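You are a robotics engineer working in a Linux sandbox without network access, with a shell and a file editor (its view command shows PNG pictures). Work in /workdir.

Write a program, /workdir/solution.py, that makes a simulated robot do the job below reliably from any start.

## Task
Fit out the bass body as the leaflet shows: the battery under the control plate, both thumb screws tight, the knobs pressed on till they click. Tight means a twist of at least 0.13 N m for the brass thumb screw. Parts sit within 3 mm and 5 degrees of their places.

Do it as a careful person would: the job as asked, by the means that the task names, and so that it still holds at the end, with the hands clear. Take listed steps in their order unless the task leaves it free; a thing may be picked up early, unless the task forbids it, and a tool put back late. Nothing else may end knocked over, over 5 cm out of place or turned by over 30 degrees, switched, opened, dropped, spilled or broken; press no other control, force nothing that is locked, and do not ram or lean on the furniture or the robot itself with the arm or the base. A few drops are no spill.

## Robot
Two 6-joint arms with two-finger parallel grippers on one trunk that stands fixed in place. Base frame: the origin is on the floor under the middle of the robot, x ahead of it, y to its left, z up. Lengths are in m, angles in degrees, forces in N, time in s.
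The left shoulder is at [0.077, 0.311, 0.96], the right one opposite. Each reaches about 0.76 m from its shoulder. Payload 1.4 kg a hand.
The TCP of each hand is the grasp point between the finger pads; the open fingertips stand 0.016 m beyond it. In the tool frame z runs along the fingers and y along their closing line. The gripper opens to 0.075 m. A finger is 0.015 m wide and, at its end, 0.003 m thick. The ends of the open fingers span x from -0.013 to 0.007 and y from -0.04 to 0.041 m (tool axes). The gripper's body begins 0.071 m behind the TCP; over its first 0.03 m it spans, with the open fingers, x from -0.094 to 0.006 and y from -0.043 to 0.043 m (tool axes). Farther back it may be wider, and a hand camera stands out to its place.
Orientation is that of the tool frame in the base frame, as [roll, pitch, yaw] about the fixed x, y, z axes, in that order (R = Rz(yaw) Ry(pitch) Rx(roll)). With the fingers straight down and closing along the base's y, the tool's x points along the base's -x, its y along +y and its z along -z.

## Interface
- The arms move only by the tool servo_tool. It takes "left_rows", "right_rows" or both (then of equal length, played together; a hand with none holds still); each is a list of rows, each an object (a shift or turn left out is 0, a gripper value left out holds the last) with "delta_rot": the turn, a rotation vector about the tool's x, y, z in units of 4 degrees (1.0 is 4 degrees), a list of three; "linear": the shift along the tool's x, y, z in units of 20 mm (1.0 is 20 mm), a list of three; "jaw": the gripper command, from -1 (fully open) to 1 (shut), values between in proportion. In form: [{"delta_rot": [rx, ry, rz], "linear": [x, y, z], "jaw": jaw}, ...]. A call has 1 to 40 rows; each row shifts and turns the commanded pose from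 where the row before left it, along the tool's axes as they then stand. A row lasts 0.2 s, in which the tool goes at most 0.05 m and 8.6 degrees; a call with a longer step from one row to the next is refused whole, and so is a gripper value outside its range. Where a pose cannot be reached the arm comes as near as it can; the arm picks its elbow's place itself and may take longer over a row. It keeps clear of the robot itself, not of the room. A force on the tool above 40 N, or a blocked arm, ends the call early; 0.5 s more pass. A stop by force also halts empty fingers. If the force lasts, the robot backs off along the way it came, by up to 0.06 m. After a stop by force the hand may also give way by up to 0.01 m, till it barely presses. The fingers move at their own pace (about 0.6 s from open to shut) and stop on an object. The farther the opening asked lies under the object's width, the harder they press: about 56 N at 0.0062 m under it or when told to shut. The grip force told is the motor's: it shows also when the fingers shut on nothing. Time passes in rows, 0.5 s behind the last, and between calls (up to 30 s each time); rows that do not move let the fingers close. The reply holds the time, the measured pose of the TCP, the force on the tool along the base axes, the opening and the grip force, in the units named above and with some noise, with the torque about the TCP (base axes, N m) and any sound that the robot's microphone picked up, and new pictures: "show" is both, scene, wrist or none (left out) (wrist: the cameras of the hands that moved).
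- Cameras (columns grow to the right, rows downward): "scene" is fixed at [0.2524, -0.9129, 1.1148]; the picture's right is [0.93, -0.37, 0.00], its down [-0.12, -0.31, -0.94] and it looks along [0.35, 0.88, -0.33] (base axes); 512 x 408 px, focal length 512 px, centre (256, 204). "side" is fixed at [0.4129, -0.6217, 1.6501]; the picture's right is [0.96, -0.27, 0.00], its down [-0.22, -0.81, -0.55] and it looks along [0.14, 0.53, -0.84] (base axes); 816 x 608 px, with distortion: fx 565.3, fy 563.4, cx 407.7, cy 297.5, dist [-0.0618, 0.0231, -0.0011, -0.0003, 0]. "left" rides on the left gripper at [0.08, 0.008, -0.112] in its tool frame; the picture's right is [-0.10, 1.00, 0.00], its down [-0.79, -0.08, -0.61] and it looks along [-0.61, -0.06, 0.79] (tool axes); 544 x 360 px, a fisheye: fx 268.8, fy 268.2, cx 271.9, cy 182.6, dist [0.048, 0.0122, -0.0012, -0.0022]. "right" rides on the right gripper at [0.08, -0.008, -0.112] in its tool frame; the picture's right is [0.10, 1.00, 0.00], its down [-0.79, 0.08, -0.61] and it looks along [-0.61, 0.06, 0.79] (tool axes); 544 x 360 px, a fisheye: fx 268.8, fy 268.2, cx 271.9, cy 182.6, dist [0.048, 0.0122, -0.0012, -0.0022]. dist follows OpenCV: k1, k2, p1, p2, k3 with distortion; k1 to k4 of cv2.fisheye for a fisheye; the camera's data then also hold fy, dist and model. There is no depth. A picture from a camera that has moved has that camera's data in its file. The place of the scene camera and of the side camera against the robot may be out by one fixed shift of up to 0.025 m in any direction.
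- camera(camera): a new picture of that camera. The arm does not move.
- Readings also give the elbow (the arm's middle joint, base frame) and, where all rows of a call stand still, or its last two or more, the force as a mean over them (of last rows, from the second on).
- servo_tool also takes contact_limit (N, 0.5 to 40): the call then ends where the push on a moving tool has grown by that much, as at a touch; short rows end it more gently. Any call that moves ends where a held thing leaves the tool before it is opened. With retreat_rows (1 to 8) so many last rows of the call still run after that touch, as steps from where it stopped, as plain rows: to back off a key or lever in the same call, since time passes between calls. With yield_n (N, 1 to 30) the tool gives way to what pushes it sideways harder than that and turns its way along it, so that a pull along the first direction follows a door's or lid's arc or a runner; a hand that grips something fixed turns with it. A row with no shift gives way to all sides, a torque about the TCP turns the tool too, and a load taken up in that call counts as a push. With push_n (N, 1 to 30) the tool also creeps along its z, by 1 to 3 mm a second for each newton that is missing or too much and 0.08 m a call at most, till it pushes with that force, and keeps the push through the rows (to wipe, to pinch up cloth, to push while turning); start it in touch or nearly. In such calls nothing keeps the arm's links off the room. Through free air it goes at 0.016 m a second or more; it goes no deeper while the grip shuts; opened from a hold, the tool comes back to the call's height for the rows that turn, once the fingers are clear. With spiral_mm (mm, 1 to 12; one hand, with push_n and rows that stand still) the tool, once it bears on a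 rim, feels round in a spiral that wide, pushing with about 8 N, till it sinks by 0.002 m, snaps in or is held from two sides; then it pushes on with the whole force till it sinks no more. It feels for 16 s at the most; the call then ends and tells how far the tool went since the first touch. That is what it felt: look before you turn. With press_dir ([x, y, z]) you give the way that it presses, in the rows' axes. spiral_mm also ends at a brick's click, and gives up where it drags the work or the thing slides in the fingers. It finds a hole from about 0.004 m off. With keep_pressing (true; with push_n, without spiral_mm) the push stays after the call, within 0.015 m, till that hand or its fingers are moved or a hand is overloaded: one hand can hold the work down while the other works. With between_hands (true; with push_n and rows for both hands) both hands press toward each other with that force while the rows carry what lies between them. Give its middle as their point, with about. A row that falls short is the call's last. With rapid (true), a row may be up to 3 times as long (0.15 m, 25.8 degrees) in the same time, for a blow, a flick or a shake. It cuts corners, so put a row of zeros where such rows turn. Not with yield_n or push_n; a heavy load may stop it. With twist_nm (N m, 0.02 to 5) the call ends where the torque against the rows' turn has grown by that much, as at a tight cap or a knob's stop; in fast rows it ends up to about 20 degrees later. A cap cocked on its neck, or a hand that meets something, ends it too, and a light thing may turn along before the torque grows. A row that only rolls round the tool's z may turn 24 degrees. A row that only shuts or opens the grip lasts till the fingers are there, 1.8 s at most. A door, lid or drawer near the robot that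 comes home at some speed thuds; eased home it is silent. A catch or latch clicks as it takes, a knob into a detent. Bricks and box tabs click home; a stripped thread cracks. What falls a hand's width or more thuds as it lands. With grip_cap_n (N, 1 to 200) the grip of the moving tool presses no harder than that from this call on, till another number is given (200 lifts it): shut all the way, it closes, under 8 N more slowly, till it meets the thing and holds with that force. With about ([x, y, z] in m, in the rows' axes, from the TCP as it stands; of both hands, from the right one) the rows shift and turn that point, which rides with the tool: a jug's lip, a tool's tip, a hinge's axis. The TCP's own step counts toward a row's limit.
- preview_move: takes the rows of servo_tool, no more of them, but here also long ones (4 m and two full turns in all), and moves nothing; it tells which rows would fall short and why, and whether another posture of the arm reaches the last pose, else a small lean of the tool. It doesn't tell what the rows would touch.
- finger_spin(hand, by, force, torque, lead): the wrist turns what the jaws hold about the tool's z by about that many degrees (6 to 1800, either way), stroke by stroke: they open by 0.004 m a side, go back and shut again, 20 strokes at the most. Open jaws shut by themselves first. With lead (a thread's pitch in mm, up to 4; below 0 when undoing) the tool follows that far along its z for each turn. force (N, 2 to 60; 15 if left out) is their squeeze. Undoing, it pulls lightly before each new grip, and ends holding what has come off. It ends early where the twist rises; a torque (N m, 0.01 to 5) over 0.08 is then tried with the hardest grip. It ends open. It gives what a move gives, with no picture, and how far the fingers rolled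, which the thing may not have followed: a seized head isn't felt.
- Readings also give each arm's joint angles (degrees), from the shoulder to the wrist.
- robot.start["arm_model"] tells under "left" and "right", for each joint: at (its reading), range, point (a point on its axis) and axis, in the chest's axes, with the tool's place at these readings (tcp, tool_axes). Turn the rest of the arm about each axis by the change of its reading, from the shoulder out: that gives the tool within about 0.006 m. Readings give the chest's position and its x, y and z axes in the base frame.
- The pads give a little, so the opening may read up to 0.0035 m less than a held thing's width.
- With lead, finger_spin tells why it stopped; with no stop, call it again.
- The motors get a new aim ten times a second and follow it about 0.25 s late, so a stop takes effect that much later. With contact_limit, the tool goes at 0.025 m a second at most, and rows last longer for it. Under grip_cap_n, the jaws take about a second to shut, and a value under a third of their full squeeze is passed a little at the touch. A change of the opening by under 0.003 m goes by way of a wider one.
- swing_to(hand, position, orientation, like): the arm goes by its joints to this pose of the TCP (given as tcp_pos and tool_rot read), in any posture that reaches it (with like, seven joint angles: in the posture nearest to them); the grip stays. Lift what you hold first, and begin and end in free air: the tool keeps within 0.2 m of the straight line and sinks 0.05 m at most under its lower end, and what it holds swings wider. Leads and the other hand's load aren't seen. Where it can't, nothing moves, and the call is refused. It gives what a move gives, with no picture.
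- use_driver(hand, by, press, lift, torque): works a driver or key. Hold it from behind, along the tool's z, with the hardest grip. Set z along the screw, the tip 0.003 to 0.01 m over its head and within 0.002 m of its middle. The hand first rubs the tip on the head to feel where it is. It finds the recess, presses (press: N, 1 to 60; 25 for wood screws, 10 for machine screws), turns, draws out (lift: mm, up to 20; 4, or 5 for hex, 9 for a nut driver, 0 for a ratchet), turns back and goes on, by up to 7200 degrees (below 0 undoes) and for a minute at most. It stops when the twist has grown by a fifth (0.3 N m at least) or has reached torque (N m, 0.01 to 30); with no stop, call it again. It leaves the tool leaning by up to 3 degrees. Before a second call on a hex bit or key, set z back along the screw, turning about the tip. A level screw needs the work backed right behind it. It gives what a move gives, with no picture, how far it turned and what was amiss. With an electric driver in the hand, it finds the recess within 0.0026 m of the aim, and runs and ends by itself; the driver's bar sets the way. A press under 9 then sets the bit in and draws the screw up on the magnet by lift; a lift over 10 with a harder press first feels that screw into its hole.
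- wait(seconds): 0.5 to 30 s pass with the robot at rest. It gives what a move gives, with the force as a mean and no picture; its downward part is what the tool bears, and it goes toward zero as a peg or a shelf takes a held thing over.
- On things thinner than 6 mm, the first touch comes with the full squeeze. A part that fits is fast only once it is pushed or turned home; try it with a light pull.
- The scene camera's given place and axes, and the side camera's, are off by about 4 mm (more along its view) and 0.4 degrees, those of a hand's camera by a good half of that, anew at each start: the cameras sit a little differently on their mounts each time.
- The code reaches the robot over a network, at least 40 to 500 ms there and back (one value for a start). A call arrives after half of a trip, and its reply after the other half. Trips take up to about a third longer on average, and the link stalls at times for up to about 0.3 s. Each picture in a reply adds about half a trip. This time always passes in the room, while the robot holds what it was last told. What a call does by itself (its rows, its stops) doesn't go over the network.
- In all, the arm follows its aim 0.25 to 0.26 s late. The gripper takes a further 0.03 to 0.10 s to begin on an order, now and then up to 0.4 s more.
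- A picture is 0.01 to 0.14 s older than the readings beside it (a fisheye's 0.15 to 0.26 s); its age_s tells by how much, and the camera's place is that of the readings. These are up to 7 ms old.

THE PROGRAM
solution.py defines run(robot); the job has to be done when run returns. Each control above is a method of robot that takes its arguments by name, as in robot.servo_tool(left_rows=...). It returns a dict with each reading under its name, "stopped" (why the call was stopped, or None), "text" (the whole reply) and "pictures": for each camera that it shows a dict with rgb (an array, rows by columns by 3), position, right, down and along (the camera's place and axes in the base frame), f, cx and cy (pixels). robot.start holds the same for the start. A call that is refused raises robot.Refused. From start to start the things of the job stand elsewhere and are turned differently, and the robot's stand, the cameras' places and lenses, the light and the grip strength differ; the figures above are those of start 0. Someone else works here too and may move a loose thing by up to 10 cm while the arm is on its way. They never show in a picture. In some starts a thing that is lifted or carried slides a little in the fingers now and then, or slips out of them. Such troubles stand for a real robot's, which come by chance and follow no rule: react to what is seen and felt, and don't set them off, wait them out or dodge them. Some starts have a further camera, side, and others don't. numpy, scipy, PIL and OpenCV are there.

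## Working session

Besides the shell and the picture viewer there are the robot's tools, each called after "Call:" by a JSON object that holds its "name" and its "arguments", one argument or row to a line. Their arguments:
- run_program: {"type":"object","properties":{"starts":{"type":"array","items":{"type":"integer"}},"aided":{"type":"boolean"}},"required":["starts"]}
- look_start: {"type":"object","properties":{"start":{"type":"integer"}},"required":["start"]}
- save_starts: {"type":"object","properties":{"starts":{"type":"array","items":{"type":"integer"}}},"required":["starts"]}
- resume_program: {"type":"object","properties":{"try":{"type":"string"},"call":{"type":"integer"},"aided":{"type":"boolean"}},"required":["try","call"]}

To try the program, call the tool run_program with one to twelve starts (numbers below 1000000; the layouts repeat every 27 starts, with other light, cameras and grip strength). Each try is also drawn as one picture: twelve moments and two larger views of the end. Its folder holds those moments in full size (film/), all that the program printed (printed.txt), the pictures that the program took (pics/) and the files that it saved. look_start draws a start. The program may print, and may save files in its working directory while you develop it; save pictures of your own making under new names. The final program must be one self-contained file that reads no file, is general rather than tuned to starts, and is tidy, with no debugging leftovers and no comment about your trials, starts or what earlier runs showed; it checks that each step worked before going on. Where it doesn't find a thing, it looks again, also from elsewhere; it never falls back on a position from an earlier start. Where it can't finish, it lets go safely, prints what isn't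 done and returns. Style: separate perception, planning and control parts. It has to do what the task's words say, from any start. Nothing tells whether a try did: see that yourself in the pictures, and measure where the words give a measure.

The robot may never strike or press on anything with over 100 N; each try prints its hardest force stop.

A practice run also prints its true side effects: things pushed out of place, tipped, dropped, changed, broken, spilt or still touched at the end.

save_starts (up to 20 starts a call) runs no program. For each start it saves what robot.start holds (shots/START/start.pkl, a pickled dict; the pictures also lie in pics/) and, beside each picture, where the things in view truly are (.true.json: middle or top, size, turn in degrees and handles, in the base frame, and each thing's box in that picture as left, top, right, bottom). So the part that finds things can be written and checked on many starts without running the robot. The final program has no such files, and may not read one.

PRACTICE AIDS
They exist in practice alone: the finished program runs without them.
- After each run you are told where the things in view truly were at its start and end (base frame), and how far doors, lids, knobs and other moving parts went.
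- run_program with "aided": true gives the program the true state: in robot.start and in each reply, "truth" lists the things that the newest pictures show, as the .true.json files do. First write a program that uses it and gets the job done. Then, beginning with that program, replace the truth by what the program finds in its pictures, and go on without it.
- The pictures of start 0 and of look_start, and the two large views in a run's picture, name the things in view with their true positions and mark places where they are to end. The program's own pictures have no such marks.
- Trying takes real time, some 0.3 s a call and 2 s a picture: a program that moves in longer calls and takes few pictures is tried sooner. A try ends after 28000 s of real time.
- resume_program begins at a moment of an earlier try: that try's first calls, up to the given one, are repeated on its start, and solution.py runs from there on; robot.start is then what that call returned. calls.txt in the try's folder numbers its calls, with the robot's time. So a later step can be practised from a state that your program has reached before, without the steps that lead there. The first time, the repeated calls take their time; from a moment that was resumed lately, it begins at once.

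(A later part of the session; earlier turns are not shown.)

Call:
{"name": "run_program", "arguments": {
  "starts": [47,74,101,30,32,36,38,51,39,46,52,53],
  "aided": true
}}

```text
start 47: the program ran to its end; ended at 247 s after 95 calls; force stops 0; side effects: none; picture: runs/023_start47/film.png
truly, at the start (base frame, m): sunburst bass body middle [0.456, 0.088, 0.749], turned -2.0 degrees; long black pickup middle [0.41, 0.412, 0.737], turned 5.0 degrees; short cream pickup middle [0.304, 0.359, 0.737], turned -60.0 degrees; short cream pickup middle [0.664, 0.34, 0.732], turned -47.0 degrees; brass saddle middle [0.46, 0.362, 0.732], turned -123.0 degrees; brass saddle middle [0.206, 0.377, 0.727], turned 7.0 degrees; brass saddle middle [0.505, 0.449, 0.732], turned -91.0 degrees; brass saddle middle [0.269, 0.496, 0.727], turned -135.0 degrees; rosewood thumb rest middle [0.6, -0.108, 0.728], turned 4.0 degrees; blue block battery middle [0.496, -0.35, 0.728], turned -179.0 degrees; control plate middle [0.578, -0.244, 0.735], turned 85.0 degrees; brass thumb screw middle [0.409, -0.15, 0.735], turned 149.0 degrees; brass thumb screw middle [0.283, -0.344, 0.73], turned 38.0 degrees; black control knob middle [0.423, -0.363, 0.729], turned -41.0 degrees; black control knob middle [0.185, -0.208, 0.729], turned 151.0 degrees; black control knob middle [0.356, -0.134, 0.734], turned 127.0 degrees
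truly, at the end (base frame, m): sunburst bass body middle [0.456, 0.088, 0.749], turned -2.0 degrees; long black pickup middle [0.41, 0.412, 0.737], turned 5.0 degrees; short cream pickup middle [0.304, 0.359, 0.737], turned -60.0 degrees; short cream pickup middle [0.664, 0.34, 0.732], turned -47.0 degrees; brass saddle middle [0.46, 0.362, 0.732], turned -123.0 degrees; brass saddle middle [0.206, 0.377, 0.727], turned 7.0 degrees; brass saddle middle [0.505, 0.449, 0.732], turned -91.0 degrees; brass saddle middle [0.269, 0.496, 0.727], turned -135.0 degrees; rosewood thumb rest middle [0.6, -0.108, 0.728], turned 4.0 degrees; blue block battery middle [0.496, -0.35, 0.728], turned -179.0 degrees; control plate middle [0.312, 0.013, 0.766], turned 178.0 degrees; brass thumb screw middle [0.409, -0.15, 0.735], turned 149.0 degrees; brass thumb screw middle [0.283, -0.344, 0.73], turned 38.0 degrees; black control knob middle [0.274, 0.014, 0.776], turned 170.0 degrees; black control knob middle [0.174, -0.125, 0.729], turned 142.0 degrees; black control knob middle [0.356, -0.134, 0.734], turned 127.0 degrees
control plate fitted
knob it isn't where it was seen
knob no grasp brings it to its seat
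knob fitted
NOT DONE: 4 x saddle, 2 x cream pickup, 1 x long pickup, 1 x thumb rest, 1 x battery, 2 x thumb screw, 2 x knob
95 calls, cpu 25 s, wall 286 s

start 74: the program ran to its end; ended at 221 s after 94 calls; force stops 0; side effects: none; picture: runs/023_start74/film.png
truly, at the start (base frame, m): sunburst bass body middle [0.456, 0.088, 0.749], turned -2.0 degrees; long black pickup middle [0.41, 0.412, 0.737], turned 5.0 degrees; short cream pickup middle [0.304, 0.359, 0.737], turned -60.0 degrees; short cream pickup middle [0.664, 0.34, 0.732], turned -47.0 degrees; brass saddle middle [0.46, 0.362, 0.732], turned -123.0 degrees; brass saddle middle [0.206, 0.377, 0.727], turned 7.0 degrees; brass saddle middle [0.505, 0.449, 0.732], turned -91.0 degrees; brass saddle middle [0.269, 0.496, 0.727], turned -135.0 degrees; rosewood thumb rest middle [0.6, -0.108, 0.728], turned 4.0 degrees; blue block battery middle [0.496, -0.35, 0.728], turned -179.0 degrees; control plate middle [0.578, -0.244, 0.735], turned 85.0 degrees; brass thumb screw middle [0.409, -0.15, 0.735], turned 149.0 degrees; brass thumb screw middle [0.283, -0.344, 0.73], turned 38.0 degrees; black control knob middle [0.423, -0.363, 0.729], turned -41.0 degrees; black control knob middle [0.185, -0.208, 0.729], turned 151.0 degrees; black control knob middle [0.356, -0.134, 0.734], turned 127.0 degrees
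truly, at the end (base frame, m): sunburst bass body middle [0.456, 0.088, 0.749], turned -2.0 degrees; long black pickup middle [0.41, 0.412, 0.737], turned 5.0 degrees; short cream pickup middle [0.304, 0.359, 0.737], turned -60.0 degrees; short cream pickup middle [0.664, 0.34, 0.732], turned -47.0 degrees; brass saddle middle [0.46, 0.362, 0.732], turned -123.0 degrees; brass saddle middle [0.206, 0.377, 0.727], turned 7.0 degrees; brass saddle middle [0.505, 0.449, 0.732], turned -91.0 degrees; brass saddle middle [0.269, 0.496, 0.727], turned -135.0 degrees; rosewood thumb rest middle [0.6, -0.108, 0.728], turned 4.0 degrees; blue block battery middle [0.496, -0.35, 0.728], turned -179.0 degrees; control plate middle [0.312, 0.012, 0.766], turned 178.0 degrees; brass thumb screw middle [0.409, -0.15, 0.735], turned 149.0 degrees; brass thumb screw middle [0.283, -0.344, 0.73], turned 38.0 degrees; black control knob middle [0.35, 0.011, 0.776], turned -40.0 degrees; black control knob middle [0.185, -0.208, 0.729], turned 151.0 degrees; black control knob middle [0.356, -0.134, 0.734], turned 127.0 degrees
control plate fitted
knob no grasp brings it to its seat
knob fitted
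NOT DONE: 4 x saddle, 2 x cream pickup, 1 x long pickup, 1 x thumb rest, 1 x battery, 2 x thumb screw, 2 x knob
94 calls, cpu 24 s, wall 272 s

start 101: the program ran to its end; ended at 218 s after 105 calls; force stops 0; side effects: none; picture: runs/023_start101/film.png
truly, at the start (base frame, m): sunburst bass body middle [0.456, 0.088, 0.749], turned -2.0 degrees; long black pickup middle [0.41, 0.412, 0.737], turned 5.0 degrees; short cream pickup middle [0.304, 0.359, 0.737], turned -60.0 degrees; short cream pickup middle [0.664, 0.34, 0.732], turned -47.0 degrees; brass saddle middle [0.46, 0.362, 0.732], turned -123.0 degrees; brass saddle middle [0.206, 0.377, 0.727], turned 7.0 degrees; brass saddle middle [0.505, 0.449, 0.732], turned -91.0 degrees; brass saddle middle [0.269, 0.496, 0.727], turned -135.0 degrees; rosewood thumb rest middle [0.6, -0.108, 0.728], turned 4.0 degrees; blue block battery middle [0.496, -0.35, 0.728], turned -179.0 degrees; control plate middle [0.578, -0.244, 0.735], turned 85.0 degrees; brass thumb screw middle [0.409, -0.15, 0.735], turned 149.0 degrees; brass thumb screw middle [0.283, -0.344, 0.73], turned 38.0 degrees; black control knob middle [0.423, -0.363, 0.729], turned -41.0 degrees; black control knob middle [0.185, -0.208, 0.729], turned 151.0 degrees; black control knob middle [0.356, -0.134, 0.734], turned 127.0 degrees
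truly, at the end (base frame, m): sunburst bass body middle [0.456, 0.088, 0.749], turned -2.0 degrees; long black pickup middle [0.41, 0.412, 0.737], turned 5.0 degrees; short cream pickup middle [0.304, 0.359, 0.737], turned -60.0 degrees; short cream pickup middle [0.664, 0.34, 0.732], turned -47.0 degrees; brass saddle middle [0.46, 0.362, 0.732], turned -123.0 degrees; brass saddle middle [0.206, 0.377, 0.727], turned 7.0 degrees; brass saddle middle [0.505, 0.449, 0.732], turned -91.0 degrees; brass saddle middle [0.269, 0.496, 0.727], turned -135.0 degrees; rosewood thumb rest middle [0.6, -0.108, 0.728], turned 4.0 degrees; blue block battery middle [0.496, -0.35, 0.728], turned -179.0 degrees; control plate middle [0.313, 0.014, 0.766], turned -2.0 degrees; brass thumb screw middle [0.409, -0.15, 0.735], turned 149.0 degrees; brass thumb screw middle [0.283, -0.344, 0.73], turned 38.0 degrees; black control knob middle [0.351, 0.012, 0.776], turned -40.0 degrees; black control knob middle [0.185, -0.208, 0.729], turned 151.0 degrees; black control knob middle [0.356, -0.134, 0.734], turned 127.0 degrees
control plate fitted
knob no grasp brings it to its seat
knob fitted
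NOT DONE: 4 x saddle, 2 x cream pickup, 1 x long pickup, 1 x thumb rest, 1 x battery, 2 x thumb screw, 2 x knob
105 calls, cpu 22 s, wall 263 s

start 30: the program ran to its end; ended at 355 s after 132 calls; force stops 0; side effects: none; picture: runs/023_start30/film.png
truly, at the start (base frame, m): sunburst bass body middle [0.456, 0.038, 0.749], turned -1.0 degrees; long black pickup middle [0.503, 0.329, 0.737], turned 0.0 degrees; short cream pickup middle [0.407, 0.471, 0.732], turned -11.0 degrees; short cream pickup middle [0.203, 0.278, 0.732], turned -149.0 degrees; brass saddle middle [0.213, 0.371, 0.727], turned 84.0 degrees; brass saddle middle [0.549, 0.343, 0.727], turned -168.0 degrees; brass saddle middle [0.588, 0.383, 0.727], turned -61.0 degrees; brass saddle middle [0.218, 0.428, 0.727], turned -19.0 degrees; rosewood thumb rest middle [0.252, -0.368, 0.728], turned 176.0 degrees; blue block battery middle [0.405, -0.224, 0.733], turned 140.0 degrees; control plate middle [0.513, -0.247, 0.742], turned -90.0 degrees; brass thumb screw middle [0.59, -0.276, 0.73], turned 87.0 degrees; brass thumb screw middle [0.564, -0.205, 0.73], turned -67.0 degrees; black control knob middle [0.206, -0.253, 0.729], turned -93.0 degrees; black control knob middle [0.371, -0.166, 0.734], turned -163.0 degrees; black control knob middle [0.326, -0.216, 0.734], turned 28.0 degrees
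truly, at the end (base frame, m): sunburst bass body middle [0.456, 0.038, 0.749], turned -1.0 degrees; long black pickup middle [0.337, 0.043, 0.762], turned 0.0 degrees; short cream pickup middle [0.407, 0.471, 0.732], turned -11.0 degrees; short cream pickup middle [0.203, 0.278, 0.732], turned -149.0 degrees; brass saddle middle [0.213, 0.371, 0.727], turned 84.0 degrees; brass saddle middle [0.549, 0.343, 0.727], turned -168.0 degrees; brass saddle middle [0.587, 0.382, 0.728], turned -58.0 degrees; brass saddle middle [0.218, 0.428, 0.727], turned -19.0 degrees; rosewood thumb rest middle [0.252, -0.368, 0.728], turned 176.0 degrees; blue block battery middle [0.405, -0.224, 0.733], turned 140.0 degrees; control plate middle [0.513, -0.247, 0.742], turned -90.0 degrees; brass thumb screw middle [0.59, -0.276, 0.73], turned 87.0 degrees; brass thumb screw middle [0.564, -0.205, 0.73], turned -67.0 degrees; black control knob middle [0.206, -0.253, 0.729], turned -93.0 degrees; black control knob middle [0.371, -0.166, 0.734], turned -163.0 degrees; black control knob middle [0.326, -0.216, 0.734], turned 28.0 degrees
long pickup fitted
long pickup fitted
NOT DONE: 4 x saddle, 2 x cream pickup, 1 x thumb rest, 1 x battery, 1 x control plate, 2 x thumb screw, 3 x knob
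132 calls, cpu 30 s, wall 501 s

start 32: the program ran to its end; ended at 318 s after 126 calls; force stops 0; side effects: none; picture: runs/023_start32/film.png
truly, at the start (base frame, m): sunburst bass body middle [0.503, -0.006, 0.749], turned -3.0 degrees; long black pickup middle [0.256, 0.268, 0.732], turned 93.0 degrees; short cream pickup middle [0.421, 0.3, 0.737], turned 112.0 degrees; short cream pickup middle [0.705, 0.22, 0.732], turned -31.0 degrees; brass saddle middle [0.649, 0.244, 0.727], turned 103.0 degrees; brass saddle middle [0.55, 0.404, 0.727], turned 128.0 degrees; brass saddle middle [0.409, 0.218, 0.732], turned 100.0 degrees; brass saddle middle [0.273, 0.225, 0.727], turned -29.0 degrees; rosewood thumb rest middle [0.64, -0.328, 0.728], turned 143.0 degrees; blue block battery middle [0.371, -0.238, 0.733], turned 127.0 degrees; control plate middle [0.563, -0.297, 0.742], turned -90.0 degrees; brass thumb screw middle [0.516, -0.465, 0.73], turned -63.0 degrees; brass thumb screw middle [0.491, -0.383, 0.735], turned 173.0 degrees; black control knob middle [0.24, -0.276, 0.729], turned -166.0 degrees; black control knob middle [0.36, -0.402, 0.729], turned -147.0 degrees; black control knob middle [0.34, -0.299, 0.734], turned -5.0 degrees
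truly, at the end (base frame, m): sunburst bass body middle [0.503, -0.006, 0.749], turned -3.0 degrees; long black pickup middle [0.386, 0.003, 0.762], turned 177.0 degrees; short cream pickup middle [0.421, 0.3, 0.737], turned 112.0 degrees; short cream pickup middle [0.705, 0.22, 0.732], turned -31.0 degrees; brass saddle middle [0.649, 0.244, 0.727], turned 103.0 degrees; brass saddle middle [0.55, 0.404, 0.727], turned 128.0 degrees; brass saddle middle [0.409, 0.218, 0.732], turned 100.0 degrees; brass saddle middle [0.273, 0.225, 0.727], turned -29.0 degrees; rosewood thumb rest middle [0.64, -0.328, 0.728], turned 143.0 degrees; blue block battery middle [0.371, -0.238, 0.733], turned 127.0 degrees; control plate middle [0.563, -0.297, 0.742], turned -90.0 degrees; brass thumb screw middle [0.516, -0.465, 0.73], turned -63.0 degrees; brass thumb screw middle [0.491, -0.383, 0.735], turned 173.0 degrees; black control knob middle [0.24, -0.276, 0.729], turned -166.0 degrees; black control knob middle [0.36, -0.402, 0.729], turned -147.0 degrees; black control knob middle [0.34, -0.299, 0.734], turned -5.0 degrees
long pickup fitted
long pickup fitted
NOT DONE: 4 x saddle, 2 x cream pickup, 1 x thumb rest, 1 x battery, 1 x control plate, 2 x thumb screw, 3 x knob
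126 calls, cpu 37 s, wall 371 s

start 36: the program ran to its end; ended at 499 s after 219 calls; force stops 0; side effects: none; picture: runs/023_start36/film.png
truly, at the start (base frame, m): sunburst bass body middle [0.511, -0.058, 0.749], turned -3.0 degrees; long black pickup middle [0.51, 0.195, 0.737], turned 0.0 degrees; short cream pickup middle [0.66, 0.222, 0.732], turned -111.0 degrees; short cream pickup middle [0.255, 0.241, 0.732], turned 44.0 degrees; brass saddle middle [0.42, 0.249, 0.732], turned -3.0 degrees; brass saddle middle [0.3, 0.327, 0.727], turned 104.0 degrees; brass saddle middle [0.24, 0.166, 0.727], turned -86.0 degrees; brass saddle middle [0.363, 0.367, 0.727], turned 9.0 degrees; rosewood thumb rest middle [0.628, -0.336, 0.728], turned 62.0 degrees; blue block battery middle [0.483, -0.302, 0.733], turned -90.0 degrees; control plate middle [0.563, -0.347, 0.742], turned -90.0 degrees; brass thumb screw middle [0.238, -0.302, 0.73], turned -101.0 degrees; brass thumb screw middle [0.302, -0.465, 0.73], turned -165.0 degrees; black control knob middle [0.274, -0.259, 0.729], turned 91.0 degrees; black control knob middle [0.464, -0.42, 0.734], turned 66.0 degrees; black control knob middle [0.372, -0.507, 0.729], turned 82.0 degrees
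truly, at the end (base frame, m): sunburst bass body middle [0.511, -0.058, 0.749], turned -3.0 degrees; long black pickup middle [0.393, -0.048, 0.762], turned 177.0 degrees; short cream pickup middle [0.66, 0.222, 0.732], turned -111.0 degrees; short cream pickup middle [0.255, 0.241, 0.732], turned 44.0 degrees; brass saddle middle [0.42, 0.249, 0.732], turned -3.0 degrees; brass saddle middle [0.3, 0.327, 0.727], turned 104.0 degrees; brass saddle middle [0.24, 0.166, 0.727], turned -86.0 degrees; brass saddle middle [0.363, 0.367, 0.727], turned 9.0 degrees; rosewood thumb rest middle [0.628, -0.336, 0.728], turned 62.0 degrees; blue block battery middle [0.483, -0.302, 0.733], turned -90.0 degrees; control plate middle [0.563, -0.347, 0.742], turned -90.0 degrees; brass thumb screw middle [0.238, -0.302, 0.73], turned -101.0 degrees; brass thumb screw middle [0.302, -0.465, 0.73], turned -165.0 degrees; black control knob middle [0.274, -0.259, 0.729], turned 91.0 degrees; black control knob middle [0.464, -0.42, 0.734], turned 66.0 degrees; black control knob middle [0.372, -0.507, 0.729], turned 82.0 degrees
long pickup it is no longer where it was
long pickup it isn't where it was seen
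long pickup fitted
long pickup fitted
NOT DONE: 4 x saddle, 2 x cream pickup, 1 x thumb rest, 1 x battery, 1 x control plate, 2 x thumb screw, 3 x knob
219 calls, cpu 47 s, wall 566 s

start 38: the program ran to its end; ended at 1176 s after 416 calls; force stops 0; side effects: none; picture: runs/023_start38/film.png
truly, at the start (base frame, m): sunburst bass body middle [0.553, -0.005, 0.749], turned 0.0 degrees; long black pickup middle [0.478, 0.235, 0.737], turned -60.0 degrees; short cream pickup middle [0.325, 0.302, 0.732], turned 115.0 degrees; short cream pickup middle [0.705, 0.221, 0.732], turned 26.0 degrees; brass saddle middle [0.571, 0.411, 0.727], turned -12.0 degrees; brass saddle middle [0.325, 0.217, 0.727], turned 107.0 degrees; brass saddle middle [0.435, 0.452, 0.728], turned 161.0 degrees; brass saddle middle [0.725, 0.31, 0.727], turned 34.0 degrees; rosewood thumb rest middle [0.598, -0.437, 0.728], turned 163.0 degrees; blue block battery middle [0.296, -0.253, 0.728], turned -69.0 degrees; control plate middle [0.704, -0.27, 0.734], turned 70.0 degrees; brass thumb screw middle [0.495, -0.339, 0.735], turned 73.0 degrees; brass thumb screw middle [0.45, -0.224, 0.735], turned -34.0 degrees; black control knob middle [0.374, -0.349, 0.734], turned 67.0 degrees; black control knob middle [0.537, -0.411, 0.729], turned -166.0 degrees; black control knob middle [0.518, -0.455, 0.729], turned -156.0 degrees
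truly, at the end (base frame, m): sunburst bass body middle [0.553, -0.005, 0.749], turned 0.0 degrees; long black pickup middle [0.435, -0.001, 0.762], turned 180.0 degrees; short cream pickup middle [0.311, 0.394, 0.732], turned 116.0 degrees; short cream pickup middle [0.56, -0.021, 0.762], turned 0.0 degrees; brass saddle middle [0.571, 0.411, 0.727], turned -12.0 degrees; brass saddle middle [0.369, -0.029, 0.772], turned 0.0 degrees; brass saddle middle [0.435, 0.452, 0.728], turned 161.0 degrees; brass saddle middle [0.725, 0.31, 0.727], turned 34.0 degrees; rosewood thumb rest middle [0.598, -0.437, 0.728], turned 163.0 degrees; blue block battery middle [0.296, -0.253, 0.728], turned -69.0 degrees; control plate middle [0.704, -0.27, 0.734], turned 70.0 degrees; brass thumb screw middle [0.495, -0.339, 0.735], turned 73.0 degrees; brass thumb screw middle [0.45, -0.224, 0.735], turned -34.0 degrees; black control knob middle [0.374, -0.349, 0.734], turned 67.0 degrees; black control knob middle [0.537, -0.411, 0.729], turned -166.0 degrees; black control knob middle [0.518, -0.455, 0.729], turned -156.0 degrees
saddle dropped
saddle dropped
saddle the fingers didn't get hold of it
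saddle fitted
cream pickup dropped
cream pickup dropped
cream pickup fitted
long pickup dropped
long pickup dropped
long pickup fitted
NOT DONE: 1 x thumb rest, 1 x battery, 1 x control plate, 2 x thumb screw, 3 x knob
416 calls, cpu 183 s, wall 1246 s

start 51: the program ran to its end; ended at 1329 s after 431 calls; force stops 0; side effects: none; picture: runs/023_start51/film.png
truly, at the start (base frame, m): sunburst bass body middle [0.517, 0.049, 0.749], turned 0.0 degrees; long black pickup middle [0.446, 0.351, 0.737], turned 100.0 degrees; short cream pickup middle [0.339, 0.463, 0.732], turned -111.0 degrees; short cream pickup middle [0.272, 0.353, 0.732], turned 148.0 degrees; brass saddle middle [0.279, 0.271, 0.727], turned -108.0 degrees; brass saddle middle [0.342, 0.352, 0.732], turned 134.0 degrees; brass saddle middle [0.649, 0.34, 0.727], turned -70.0 degrees; brass saddle middle [0.611, 0.261, 0.727], turned -40.0 degrees; rosewood thumb rest middle [0.628, -0.174, 0.728], turned -102.0 degrees; blue block battery middle [0.244, -0.309, 0.728], turned -48.0 degrees; control plate middle [0.557, -0.245, 0.742], turned -90.0 degrees; brass thumb screw middle [0.244, -0.227, 0.73], turned -71.0 degrees; brass thumb screw middle [0.536, -0.401, 0.73], turned -1.0 degrees; black control knob middle [0.638, -0.278, 0.729], turned 176.0 degrees; black control knob middle [0.39, -0.193, 0.734], turned -134.0 degrees; black control knob middle [0.46, -0.208, 0.734], turned 136.0 degrees
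truly, at the end (base frame, m): sunburst bass body middle [0.517, 0.049, 0.749], turned 0.0 degrees; short cream pickup middle [0.339, 0.463, 0.732], turned -111.0 degrees; short cream pickup middle [0.523, 0.032, 0.762], turned 0.0 degrees; brass saddle middle [0.279, 0.271, 0.727], turned -108.0 degrees; brass saddle middle [0.325, 0.046, 0.778], turned -61.0 degrees; brass saddle middle [0.649, 0.34, 0.727], turned -70.0 degrees; brass saddle middle [0.611, 0.261, 0.727], turned -40.0 degrees; rosewood thumb rest middle [0.628, -0.174, 0.728], turned -102.0 degrees; blue block battery middle [0.244, -0.309, 0.728], turned -48.0 degrees; control plate middle [0.557, -0.245, 0.742], turned -90.0 degrees; brass thumb screw middle [0.244, -0.227, 0.73], turned -71.0 degrees; brass thumb screw middle [0.536, -0.401, 0.73], turned -1.0 degrees; black control knob middle [0.638, -0.278, 0.729], turned 176.0 degrees; black control knob middle [0.39, -0.193, 0.734], turned -134.0 degrees; black control knob middle [0.46, -0.208, 0.734], turned 136.0 degrees; pickup tray middle [0.448, 0.329, 0.726], turned -90.0 degrees
long pickup dropped
long pickup dropped
long pickup fitted
cream pickup dropped
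cream pickup dropped
cream pickup fitted
saddle dropped
saddle the fingers didn't get hold of it
saddle dropped
saddle none
NOT DONE: 1 x saddle, 1 x thumb rest, 1 x battery, 1 x control plate, 2 x thumb screw, 3 x knob
431 calls, cpu 195 s, wall 1424 s

start 39: the program ran to its end; ended at 1053 s after 374 calls; force stops 0; side effects: none; picture: runs/023_start39/film.png
truly, at the start (base frame, m): sunburst bass body middle [0.51, 0.036, 0.749], turned -2.0 degrees; long black pickup middle [0.292, 0.448, 0.732], turned -100.0 degrees; short cream pickup middle [0.45, 0.358, 0.737], turned -59.0 degrees; short cream pickup middle [0.282, 0.366, 0.732], turned -66.0 degrees; brass saddle middle [0.425, 0.279, 0.732], turned 47.0 degrees; brass saddle middle [0.676, 0.239, 0.727], turned 92.0 degrees; brass saddle middle [0.26, 0.303, 0.727], turned -61.0 degrees; brass saddle middle [0.385, 0.292, 0.732], turned -116.0 degrees; rosewood thumb rest middle [0.555, -0.376, 0.728], turned -3.0 degrees; blue block battery middle [0.633, -0.185, 0.728], turned -94.0 degrees; control plate middle [0.563, -0.247, 0.742], turned -90.0 degrees; brass thumb screw middle [0.429, -0.247, 0.735], turned 118.0 degrees; brass thumb screw middle [0.629, -0.316, 0.73], turned 152.0 degrees; black control knob middle [0.372, -0.384, 0.729], turned -103.0 degrees; black control knob middle [0.251, -0.174, 0.729], turned -9.0 degrees; black control knob middle [0.458, -0.324, 0.734], turned 168.0 degrees
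truly, at the end (base frame, m): sunburst bass body middle [0.51, 0.036, 0.749], turned -2.0 degrees; long black pickup middle [0.292, 0.448, 0.732], turned -100.0 degrees; short cream pickup middle [0.45, 0.358, 0.737], turned -59.0 degrees; short cream pickup middle [0.282, 0.366, 0.732], turned -66.0 degrees; brass saddle middle [0.425, 0.279, 0.732], turned 47.0 degrees; brass saddle middle [0.676, 0.239, 0.727], turned 92.0 degrees; brass saddle middle [0.26, 0.303, 0.727], turned -61.0 degrees; brass saddle middle [0.385, 0.292, 0.732], turned -116.0 degrees; rosewood thumb rest middle [0.456, 0.127, 0.77], turned 177.0 degrees; blue block battery middle [0.366, -0.037, 0.736], turned 178.0 degrees; control plate middle [0.366, -0.037, 0.766], turned -2.0 degrees; brass thumb screw middle [0.429, -0.247, 0.735], turned 118.0 degrees; brass thumb screw middle [0.629, -0.316, 0.73], turned 152.0 degrees; black control knob middle [0.372, -0.384, 0.729], turned -103.0 degrees; black control knob middle [0.251, -0.174, 0.729], turned -9.0 degrees; black control knob middle [0.458, -0.324, 0.734], turned 168.0 degrees
thumb rest dropped
thumb rest dropped
thumb rest fitted
battery stopped in row 16 (right hand): the held thing left the tool; the commanded pose is now the measured one
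battery dropped
battery fitted
control plate stopped in row 2 (right hand): the held thing left the tool; the commanded pose is now the measured one
control plate dropped
control plate fitted
NOT DONE: 4 x saddle, 2 x cream pickup, 1 x long pickup, 2 x thumb screw, 3 x knob
374 calls, cpu 146 s, wall 1152 s

start 46: the program ran to its end; ended at 695 s after 266 calls; force stops 0; side effects: none; picture: runs/023_start46/film.png
truly, at the start (base frame, m): sunburst bass body middle [0.502, -0.114, 0.749], turned -1.0 degrees; long black pickup middle [0.536, 0.21, 0.737], turned 177.0 degrees; short cream pickup middle [0.456, 0.129, 0.737], turned -20.0 degrees; short cream pickup middle [0.5, 0.319, 0.732], turned 4.0 degrees; brass saddle middle [0.706, 0.103, 0.727], turned -89.0 degrees; brass saddle middle [0.259, 0.177, 0.727], turned 116.0 degrees; brass saddle middle [0.277, 0.317, 0.727], turned 164.0 degrees; brass saddle middle [0.387, 0.159, 0.732], turned -16.0 degrees; rosewood thumb rest middle [0.243, -0.357, 0.728], turned 58.0 degrees; blue block battery middle [0.661, -0.428, 0.728], turned -13.0 degrees; control plate middle [0.563, -0.397, 0.742], turned -90.0 degrees; brass thumb screw middle [0.43, -0.442, 0.735], turned -17.0 degrees; brass thumb screw middle [0.364, -0.452, 0.735], turned 145.0 degrees; black control knob middle [0.5, -0.473, 0.734], turned 0.0 degrees; black control knob middle [0.458, -0.371, 0.734], turned 47.0 degrees; black control knob middle [0.361, -0.539, 0.729], turned 138.0 degrees
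truly, at the end (base frame, m): sunburst bass body middle [0.502, -0.114, 0.749], turned -1.0 degrees; long black pickup middle [0.536, 0.21, 0.737], turned 177.0 degrees; short cream pickup middle [0.456, 0.128, 0.737], turned -20.0 degrees; short cream pickup middle [0.5, 0.319, 0.732], turned 4.0 degrees; brass saddle middle [0.706, 0.103, 0.727], turned -89.0 degrees; brass saddle middle [0.259, 0.177, 0.727], turned 116.0 degrees; brass saddle middle [0.277, 0.317, 0.727], turned 164.0 degrees; brass saddle middle [0.387, 0.158, 0.732], turned -16.0 degrees; rosewood thumb rest middle [0.448, -0.024, 0.77], turned 178.0 degrees; blue block battery middle [0.661, -0.428, 0.728], turned -13.0 degrees; control plate middle [0.359, -0.191, 0.766], turned 179.0 degrees; brass thumb screw middle [0.43, -0.442, 0.735], turned -17.0 degrees; brass thumb screw middle [0.364, -0.452, 0.735], turned 145.0 degrees; black control knob middle [0.5, -0.473, 0.734], turned 0.0 degrees; black control knob middle [0.458, -0.371, 0.734], turned 47.0 degrees; black control knob middle [0.361, -0.539, 0.729], turned 138.0 degrees
control plate dropped
control plate dropped
control plate fitted
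thumb rest dropped
thumb rest dropped
thumb rest fitted
NOT DONE: 4 x saddle, 2 x cream pickup, 1 x long pickup, 1 x battery, 2 x thumb screw, 3 x knob
266 calls, cpu 88 s, wall 765 s

start 52: the program ran to its end; ended at 1503 s after 427 calls; force stops 0; side effects: none; picture: runs/023_start52/film.png
truly, at the start (base frame, m): sunburst bass body middle [0.55, 0.012, 0.749], turned 0.0 degrees; long black pickup middle [0.441, 0.248, 0.737], turned -115.0 degrees; short cream pickup middle [0.531, 0.277, 0.737], turned 163.0 degrees; short cream pickup middle [0.396, 0.396, 0.732], turned 20.0 degrees; brass saddle middle [0.476, 0.414, 0.727], turned 168.0 degrees; brass saddle middle [0.296, 0.227, 0.727], turned -163.0 degrees; brass saddle middle [0.522, 0.342, 0.732], turned 93.0 degrees; brass saddle middle [0.596, 0.408, 0.727], turned 115.0 degrees; rosewood thumb rest middle [0.405, -0.46, 0.728], turned -30.0 degrees; blue block battery middle [0.533, -0.252, 0.733], turned -90.0 degrees; control plate middle [0.613, -0.297, 0.742], turned -90.0 degrees; brass thumb screw middle [0.323, -0.187, 0.73], turned 41.0 degrees; brass thumb screw middle [0.298, -0.287, 0.73], turned 32.0 degrees; black control knob middle [0.378, -0.293, 0.734], turned -79.0 degrees; black control knob middle [0.433, -0.348, 0.734], turned -138.0 degrees; black control knob middle [0.473, -0.426, 0.729], turned 160.0 degrees
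truly, at the end (base frame, m): sunburst bass body middle [0.55, 0.012, 0.749], turned 0.0 degrees; long black pickup middle [0.441, 0.248, 0.737], turned -115.0 degrees; short cream pickup middle [0.531, 0.277, 0.737], turned 163.0 degrees; short cream pickup middle [0.396, 0.396, 0.732], turned 20.0 degrees; brass saddle middle [0.476, 0.414, 0.727], turned 168.0 degrees; brass saddle middle [0.296, 0.227, 0.727], turned -163.0 degrees; brass saddle middle [0.522, 0.342, 0.732], turned 93.0 degrees; brass saddle middle [0.596, 0.408, 0.727], turned 115.0 degrees; rosewood thumb rest middle [0.405, -0.46, 0.728], turned -30.0 degrees; blue block battery middle [0.533, -0.252, 0.733], turned -90.0 degrees; control plate middle [0.408, -0.067, 0.766], turned -1.0 degrees; brass thumb screw middle [0.433, 0.004, 0.757], turned 163.0 degrees; brass thumb screw middle [0.298, -0.287, 0.73], turned 32.0 degrees; black control knob middle [0.378, -0.293, 0.734], turned -79.0 degrees; black control knob middle [0.432, -0.018, 0.761], turned -172.0 degrees; black control knob middle [0.473, -0.426, 0.729], turned 160.0 degrees
control plate fitted
thumb screw dropped
thumb screw none
knob dropped
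knob dropped
knob it isn't where it was seen
knob none
NOT DONE: 4 x saddle, 2 x cream pickup, 1 x long pickup, 1 x thumb rest, 1 x battery, 1 x thumb screw, 1 x knob
427 calls, cpu 184 s, wall 1539 s

start 53: the program ran to its end; ended at 1346 s after 408 calls; force stops 0; side effects: none; picture: runs/023_start53/film.png
truly, at the start (base frame, m): sunburst bass body middle [0.56, -0.064, 0.749], turned 2.0 degrees; long black pickup middle [0.714, 0.166, 0.732], turned 63.0 degrees; short cream pickup middle [0.304, 0.207, 0.732], turned 94.0 degrees; short cream pickup middle [0.552, 0.239, 0.737], turned 111.0 degrees; brass saddle middle [0.71, 0.235, 0.727], turned 124.0 degrees; brass saddle middle [0.597, 0.376, 0.727], turned -31.0 degrees; brass saddle middle [0.538, 0.383, 0.727], turned -142.0 degrees; brass saddle middle [0.588, 0.178, 0.732], turned 161.0 degrees; rosewood thumb rest middle [0.715, -0.285, 0.728], turned 159.0 degrees; blue block battery middle [0.415, -0.467, 0.728], turned 4.0 degrees; control plate middle [0.613, -0.347, 0.742], turned -90.0 degrees; brass thumb screw middle [0.302, -0.319, 0.73], turned 24.0 degrees; brass thumb screw middle [0.513, -0.277, 0.735], turned -10.0 degrees; black control knob middle [0.304, -0.428, 0.729], turned 85.0 degrees; black control knob middle [0.447, -0.275, 0.734], turned -153.0 degrees; black control knob middle [0.539, -0.509, 0.729], turned 61.0 degrees
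truly, at the end (base frame, m): sunburst bass body middle [0.56, -0.064, 0.749], turned 2.0 degrees; long black pickup middle [0.714, 0.166, 0.732], turned 63.0 degrees; short cream pickup middle [0.304, 0.207, 0.732], turned 94.0 degrees; short cream pickup middle [0.552, 0.239, 0.737], turned 111.0 degrees; brass saddle middle [0.71, 0.235, 0.727], turned 124.0 degrees; brass saddle middle [0.597, 0.376, 0.727], turned -31.0 degrees; brass saddle middle [0.538, 0.383, 0.727], turned -142.0 degrees; brass saddle middle [0.588, 0.178, 0.732], turned 161.0 degrees; rosewood thumb rest middle [0.715, -0.285, 0.728], turned 159.0 degrees; blue block battery middle [0.415, -0.467, 0.728], turned 4.0 degrees; control plate middle [0.421, -0.15, 0.766], turned 2.0 degrees; brass thumb screw middle [0.302, -0.319, 0.73], turned 24.0 degrees; brass thumb screw middle [0.487, -0.111, 0.772], turned 82.0 degrees; black control knob middle [0.304, -0.428, 0.729], turned 85.0 degrees; black control knob middle [0.459, -0.148, 0.776], turned 134.0 degrees; black control knob middle [0.539, -0.509, 0.729], turned 61.0 degrees
control plate fitted
knob dropped
knob dropped
knob fitted
thumb screw dropped
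thumb screw dropped
thumb screw it isn't where it was seen
thumb screw none
NOT DONE: 4 x saddle, 2 x cream pickup, 1 x long pickup, 1 x thumb rest, 1 x battery, 1 x thumb screw
408 calls, cpu 127 s, wall 1375 s
```

```bash
cd /workdir; for s in 47 74 101; do N=1500 W=170 ./tt 023 $s 'inspect knob|found knob|PICK knob|PRINT k'; done; N=9000 W=170 ./tt 023 53 'screw|SABO' | tail -12;  N=9000 W=170 ./tt 023 51 'saddle|SABO' | tail -12
```

```text
55 == inspect knob(171,-206,729 y0 t0 s0.76)
60 PRINT knob it isn't where it was seen
60 == inspect knob(159,-124,729 y-3 t0 s0.83)
65 found knob(159,-124,729 y-4 t0 s0.79) TRUE [1.6 0.2 -0.3] yaw+146 tilt0 z0.729
65 PRINT knob no grasp brings it to its seat
65 == inspect knob(410,-362,729 y0 t0 s0.71)
70 found knob(410,-361,729 y-2 t0 s0.74) TRUE [-1.1 -1.2 -0.9] yaw-38 tilt0 z0.729
70 PICK knob r seat 2 w20 r0.36 t0 j6:94 m23 > r0.37 t0 j6:-37 m45 [0. 0. 3.] [260.7 15.2 776. ]
94 PRINT knob fitted
60 == inspect knob(171,-206,729 y0 t0 s0.76)
65 found knob(171,-207,729 y2 t0 s0.81) TRUE [-0.1 0.3 -0.3] yaw+148 tilt0 z0.729
65 PRINT knob no grasp brings it to its seat
65 == inspect knob(411,-362,729 y-1 t0 s0.71)
70 found knob(411,-360,730 y-2 t0 s0.73) TRUE [-1.9 -1.4 -1.3] yaw-38 tilt0 z0.729
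70 PICK knob r seat 0 w20 r0.36 t0 j6:-6 m54 > r0.42 t0 j6:45 m39 [0. 0. 3.] [336.2 13.1 776. ]
93 PRINT knob fitted
55 == inspect knob(170,-206,729 y0 t0 s0.77)
60 found knob(171,-207,729 y0 t0 s0.83) TRUE [0.7 -0.1 -0.2] yaw+150 tilt0 z0.729
60 PRINT knob no grasp brings it to its seat
60 == inspect knob(412,-363,729 y-1 t0 s0.72)
65 found knob(411,-361,729 y-2 t0 s0.73) TRUE [-1. -1.5 -0.9] yaw-38 tilt0 z0.729
65 PICK knob r seat 0 w20 r0.36 t0 j6:-6 m54 > r0.42 t0 j6:45 m39 [0. 0. 3.] [336.9 12.7 776. ]
104 PRINT knob fitted
163 SABOTAGE 0
169 PRINT thumb screw dropped
169 == inspect screw(499,-152,769 y1 t0 s0.00)
174 fit screw 0.97/1.00 [0. 0. -0. -0. 0. -0.] 0.95/1.00 [0.1 -0.1 -0. 0.3 0.4 0. ] TRUE [1.8 -2.2 0.1] yaw+81 tilt1 z0.772
174 found screw(499,-152,772 y0 t3 s0.92) TRUE [2. -1.7 -0.1] yaw+80 tilt1 z0.772
174 PICK screw r seat 0 w20 r0.46 t-3 j6:52 m19 > r0.46 t0 j6:-69 m29 [0. 0. 7.9] [499.4 -152.5 769.1]
183 SABOTAGE 0.03
189 PRINT thumb screw dropped
275 == inspect screw(581,163,734 y0 t0 s0.58)
281 PRINT thumb screw it isn't where it was seen
407 PRINT thumb screw none
407 PRINT NOT DONE: 4 x saddle, 2 x cream pickup, 1 x long pickup, 1 x thumb rest, 1 x battery, 1 x thumb screw
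249 fit saddle 0.67/1.00 [-0.1 -0. 0.1 -0. -0. -0.8] 0.68/1.00 [0.9 -0.6 -1.2 0.8 -6.9 2.9] TRUE [2.4 -2.4 2.4] yaw+4 tilt19 z0.775
249 found saddle(337,20,775 y-1 t7 s0.85) TRUE [3.6 -3.4 -0.2] yaw+2 tilt19 z0.775
249 PICK saddle l seat 0 w22 r0.40 t-8 j6:40 m25 > r0.39 t0 j6:38 m37 [0. 0. 7.4] [338.2 20.9 772.2]
260 PRINT saddle the fingers didn't get hold of it
260 == inspect saddle(337,21,775 y-7 t7 s0.85)
265 fit saddle 1.01/1.00 [-0. -0. -0.1 0.1 -0. 0.2] 0.93/1.00 [2.3 -0.2 -2.9 -2.6 -4.6 -2.3] TRUE [2.8 -3.5 -2.9] yaw-2 tilt0 z0.772
265 found saddle(338,21,772 y-1 t10 s0.98) TRUE [-0.5 -3.6 -0.1] yaw+0 tilt0 z0.772
265 PICK saddle l seat 0 w15 r0.39 t11 j6:-46 m42 > r0.39 t0 j6:-42 m37 [0. 0. 9.4] [338. 21. 772.2]
274 SABOTAGE 0.03
280 PRINT saddle dropped
430 PRINT saddle none
430 PRINT NOT DONE: 1 x saddle, 1 x thumb rest, 1 x battery, 1 x control plate, 2 x thumb screw, 3 x knob
```

```bash
cd /workdir; cat src/20_arm_model.py | sed -n 1,112p
```

```text
# ======================================================================================================
# The arm's model
# ======================================================================================================

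HANDS = ("left", "right")
FULL_GAP = 0.075
FINGERS_DOWN = make_pose(np.diag([-1.0, 1.0, -1.0]))


class ArmModel:
    """One arm's kinematics, with the errors that lie between its readings and the true place of its hand."""

    AXES = np.array([Z, Y, Y, Y, X, Z])
    LINKS = np.array([(20.03, 0, 0), (0, 0, 263.98), (0, 0, 252.2), (0, 0, 74.07), (0, 0, 0), (44, 0, 166.24)]) * MM
    LIMITS = np.array([(-148, 148), (-88, 118), (20, 161), (-74, 101.7), (-88, 88), (-118, 118)])
    STIFFNESS = np.array([80, 80, 80, 10, 10, 10])      # N m for each radian
    MASSES = np.array([0.0, 1.4, 1.0, 0.45, 0.4, 0.7])
    MASS_CENTRES = np.array([(0, 0, 0), (0, 0, 132), (0, 0, 126), (0, 0, 37), (0, 0, 35), (9, 0, 76)]) * MM

    # The errors, six to a row: the twists of the arm's foot and of the hand on the wrist; then for each
    # joint its offset, its give per N m, its play under gravity, and slack that changes as it moves.
    FOOT, HAND, OFFSET, GIVE, PLAY, SLACK = range(6)
    ERROR_MEAN = np.array([(0, 0, 0, 0, -0.014, 0), (0, 0, 0, 0, 0, 0), (0, 0.9, 0, 1.5, 0, 0),
                           (0, 0, 0, 0.3, 0.4, 0), (0, 0, 0, 0.12, 0.06, 0), (0, 0, 0, 0, 0, 0)])
    ERROR_SPREAD = np.array([(0.008, 0.005, 0.005, 0.009, 0.012, 0), (0.001, 0.001, 0.001, 0.004, 0.004, 0.004),
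                             (0.6, 0.8, 0.8, 2.5, 2, 2), (0, 0.08, 0.1, 0.2, 0.2, 0.2),
                             (0, 0, 0, 0.08, 0.08, 0.08), (0.12, 0.04, 0.04, 0.06, 0.06, 0.08)])

    def __init__(self, hand):
        self.foot = shift(0.06, 0.3 if hand == "left" else -0.3, 0.96)
        self.errors = self.ERROR_MEAN.copy()

    def frames(self, joints):
        """From the foot: the pose of each link at its joint, and last that of the tool."""
        pose, frames = np.eye(4), []
        for number, (axis, link) in enumerate(zip(self.AXES, self.LINKS)):
            frames.append(pose @ turn(axis, joints[..., number]))
            pose = frames[-1] @ shift(*link)
        return np.stack(frames + [pose], -3)

    def solve(self, tool, least_bend=0.0):
        """The joint angles for a tool pose from the foot.  It falls short rather than bend the elbow too little."""
        x, y, z, position = np.moveaxis(tool[..., :3, :], -1, 0)
        wrist = position - self.LINKS[5, 0] * x - self.LINKS[5, 2] * z
        outward = unit(wrist * (1, 1, 0))
        across = np.cross(Z, outward)
        pitch = np.pi - np.arctan2(dot(z, outward), -z[..., 2])
        upper, fore, hand = self.LINKS[1:4, 2]
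        out = dot(wrist, outward) - self.LINKS[0, 0] - hand * np.sin(pitch)
        up = wrist[..., 2] - hand * np.cos(pitch)
        cosine = (out ** 2 + up ** 2 - upper ** 2 - fore ** 2) / (2 * upper * fore)
        elbow = np.arccos(np.clip(cosine, -1, np.cos(np.radians(least_bend))))
        shoulder = np.arctan2(out, up) - np.arctan2(fore * np.sin(elbow), upper + fore * np.cos(elbow))
        return np.degrees(np.stack([
            np.arctan2(wrist[..., 1], wrist[..., 0]), shoulder, elbow, pitch - shoulder - elbow,
            -np.arcsin(np.clip(dot(z, across), -1, 1)), np.arctan2(dot(x, across), dot(y, across))], -1))

    def bearing(self, point):
        """The direction from the arm's foot to a point."""
        return np.degrees(np.arctan2(*(point - self.foot[:3, 3])[1::-1]))

    def span(self, points):
        """The level distance from the arm's foot to points."""
        return norm(points[..., :2] - self.foot[:2, 3])

    def margin(self, joints):
        """How many degrees the joint nearest to its end has left."""
        return np.minimum(joints - self.LIMITS[:, 0], self.LIMITS[:, 1] - joints).min(-1)

    def gravity_torques(self, joints):
        links = self.frames(joints)[..., :6, :3, :]
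        axes, origins = (links[..., :3] @ self.AXES[..., None])[..., 0], links[..., 3]
        centres = origins + (links[..., :3] @ self.MASS_CENTRES[..., None])[..., 0]
        beyond = np.triu(np.ones((6, 6))) * self.MASSES
        return dot(axes, np.cross(beyond @ centres - beyond.sum(1)[:, None] * origins, -9.8 * Z))

    def pressing(self, joints, force):
        """The aims at which the joints, held where they are, make the tool exert a force."""
        frames = self.frames(joints)[..., :3, :]
        axes = (frames[..., :6, :, :3] @ self.AXES[..., None])[..., 0]
        torques = dot(axes, np.cross(frames[..., 6:, :, 3] - frames[..., :6, :, 3], force))
        return np.clip(joints + np.degrees(torques / self.STIFFNESS), *self.LIMITS.T)

    def joint_errors(self, joints, errors):
        offset, give, play, slack = np.moveaxis(errors[..., self.OFFSET:, :], -2, 0)
        load = self.gravity_torques(joints)
        return offset + give * load + play * np.tanh(load / 0.05) + slack

    def read_pose(self, joints):
        """The tool's pose as the robot reckons it."""
        return self.foot @ self.frames(joints)[..., 6, :, :]

    def read_joints(self, read_pose):
        return self.solve(invert(self.foot) @ read_pose)

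    def true_pose(self, joints, errors=None):
        """The tool's pose in the world."""
        errors = self.errors if errors is None else errors
        tool = self.frames(joints + self.joint_errors(joints, errors))[..., 6, :, :]
        return nudge(self.foot, errors[..., self.FOOT, :]) @ tool @ nudge(np.eye(4), errors[..., self.HAND, :])

    def rough_joints(self, true_pose, least_bend=0.0):
        """The joint readings for a pose of the tool in the world, without what gravity and slack do."""
        foot, hand = nudge(self.foot, self.errors[self.FOOT]), nudge(np.eye(4), self.errors[self.HAND])
        return self.solve(invert(foot) @ true_pose @ invert(hand), least_bend) - self.errors[self.OFFSET]

    def joints_for(self, true_pose):
        """The joint readings at which the tool has this pose in the world, as far as the joints go."""
        rough = self.rough_joints(true_pose, self.LIMITS[2, 0] + self.errors[self.OFFSET, 2] + 0.5)
        return np.clip(rough + self.errors[self.OFFSET] - self.joint_errors(rough, self.errors), *self.LIMITS.T)
```

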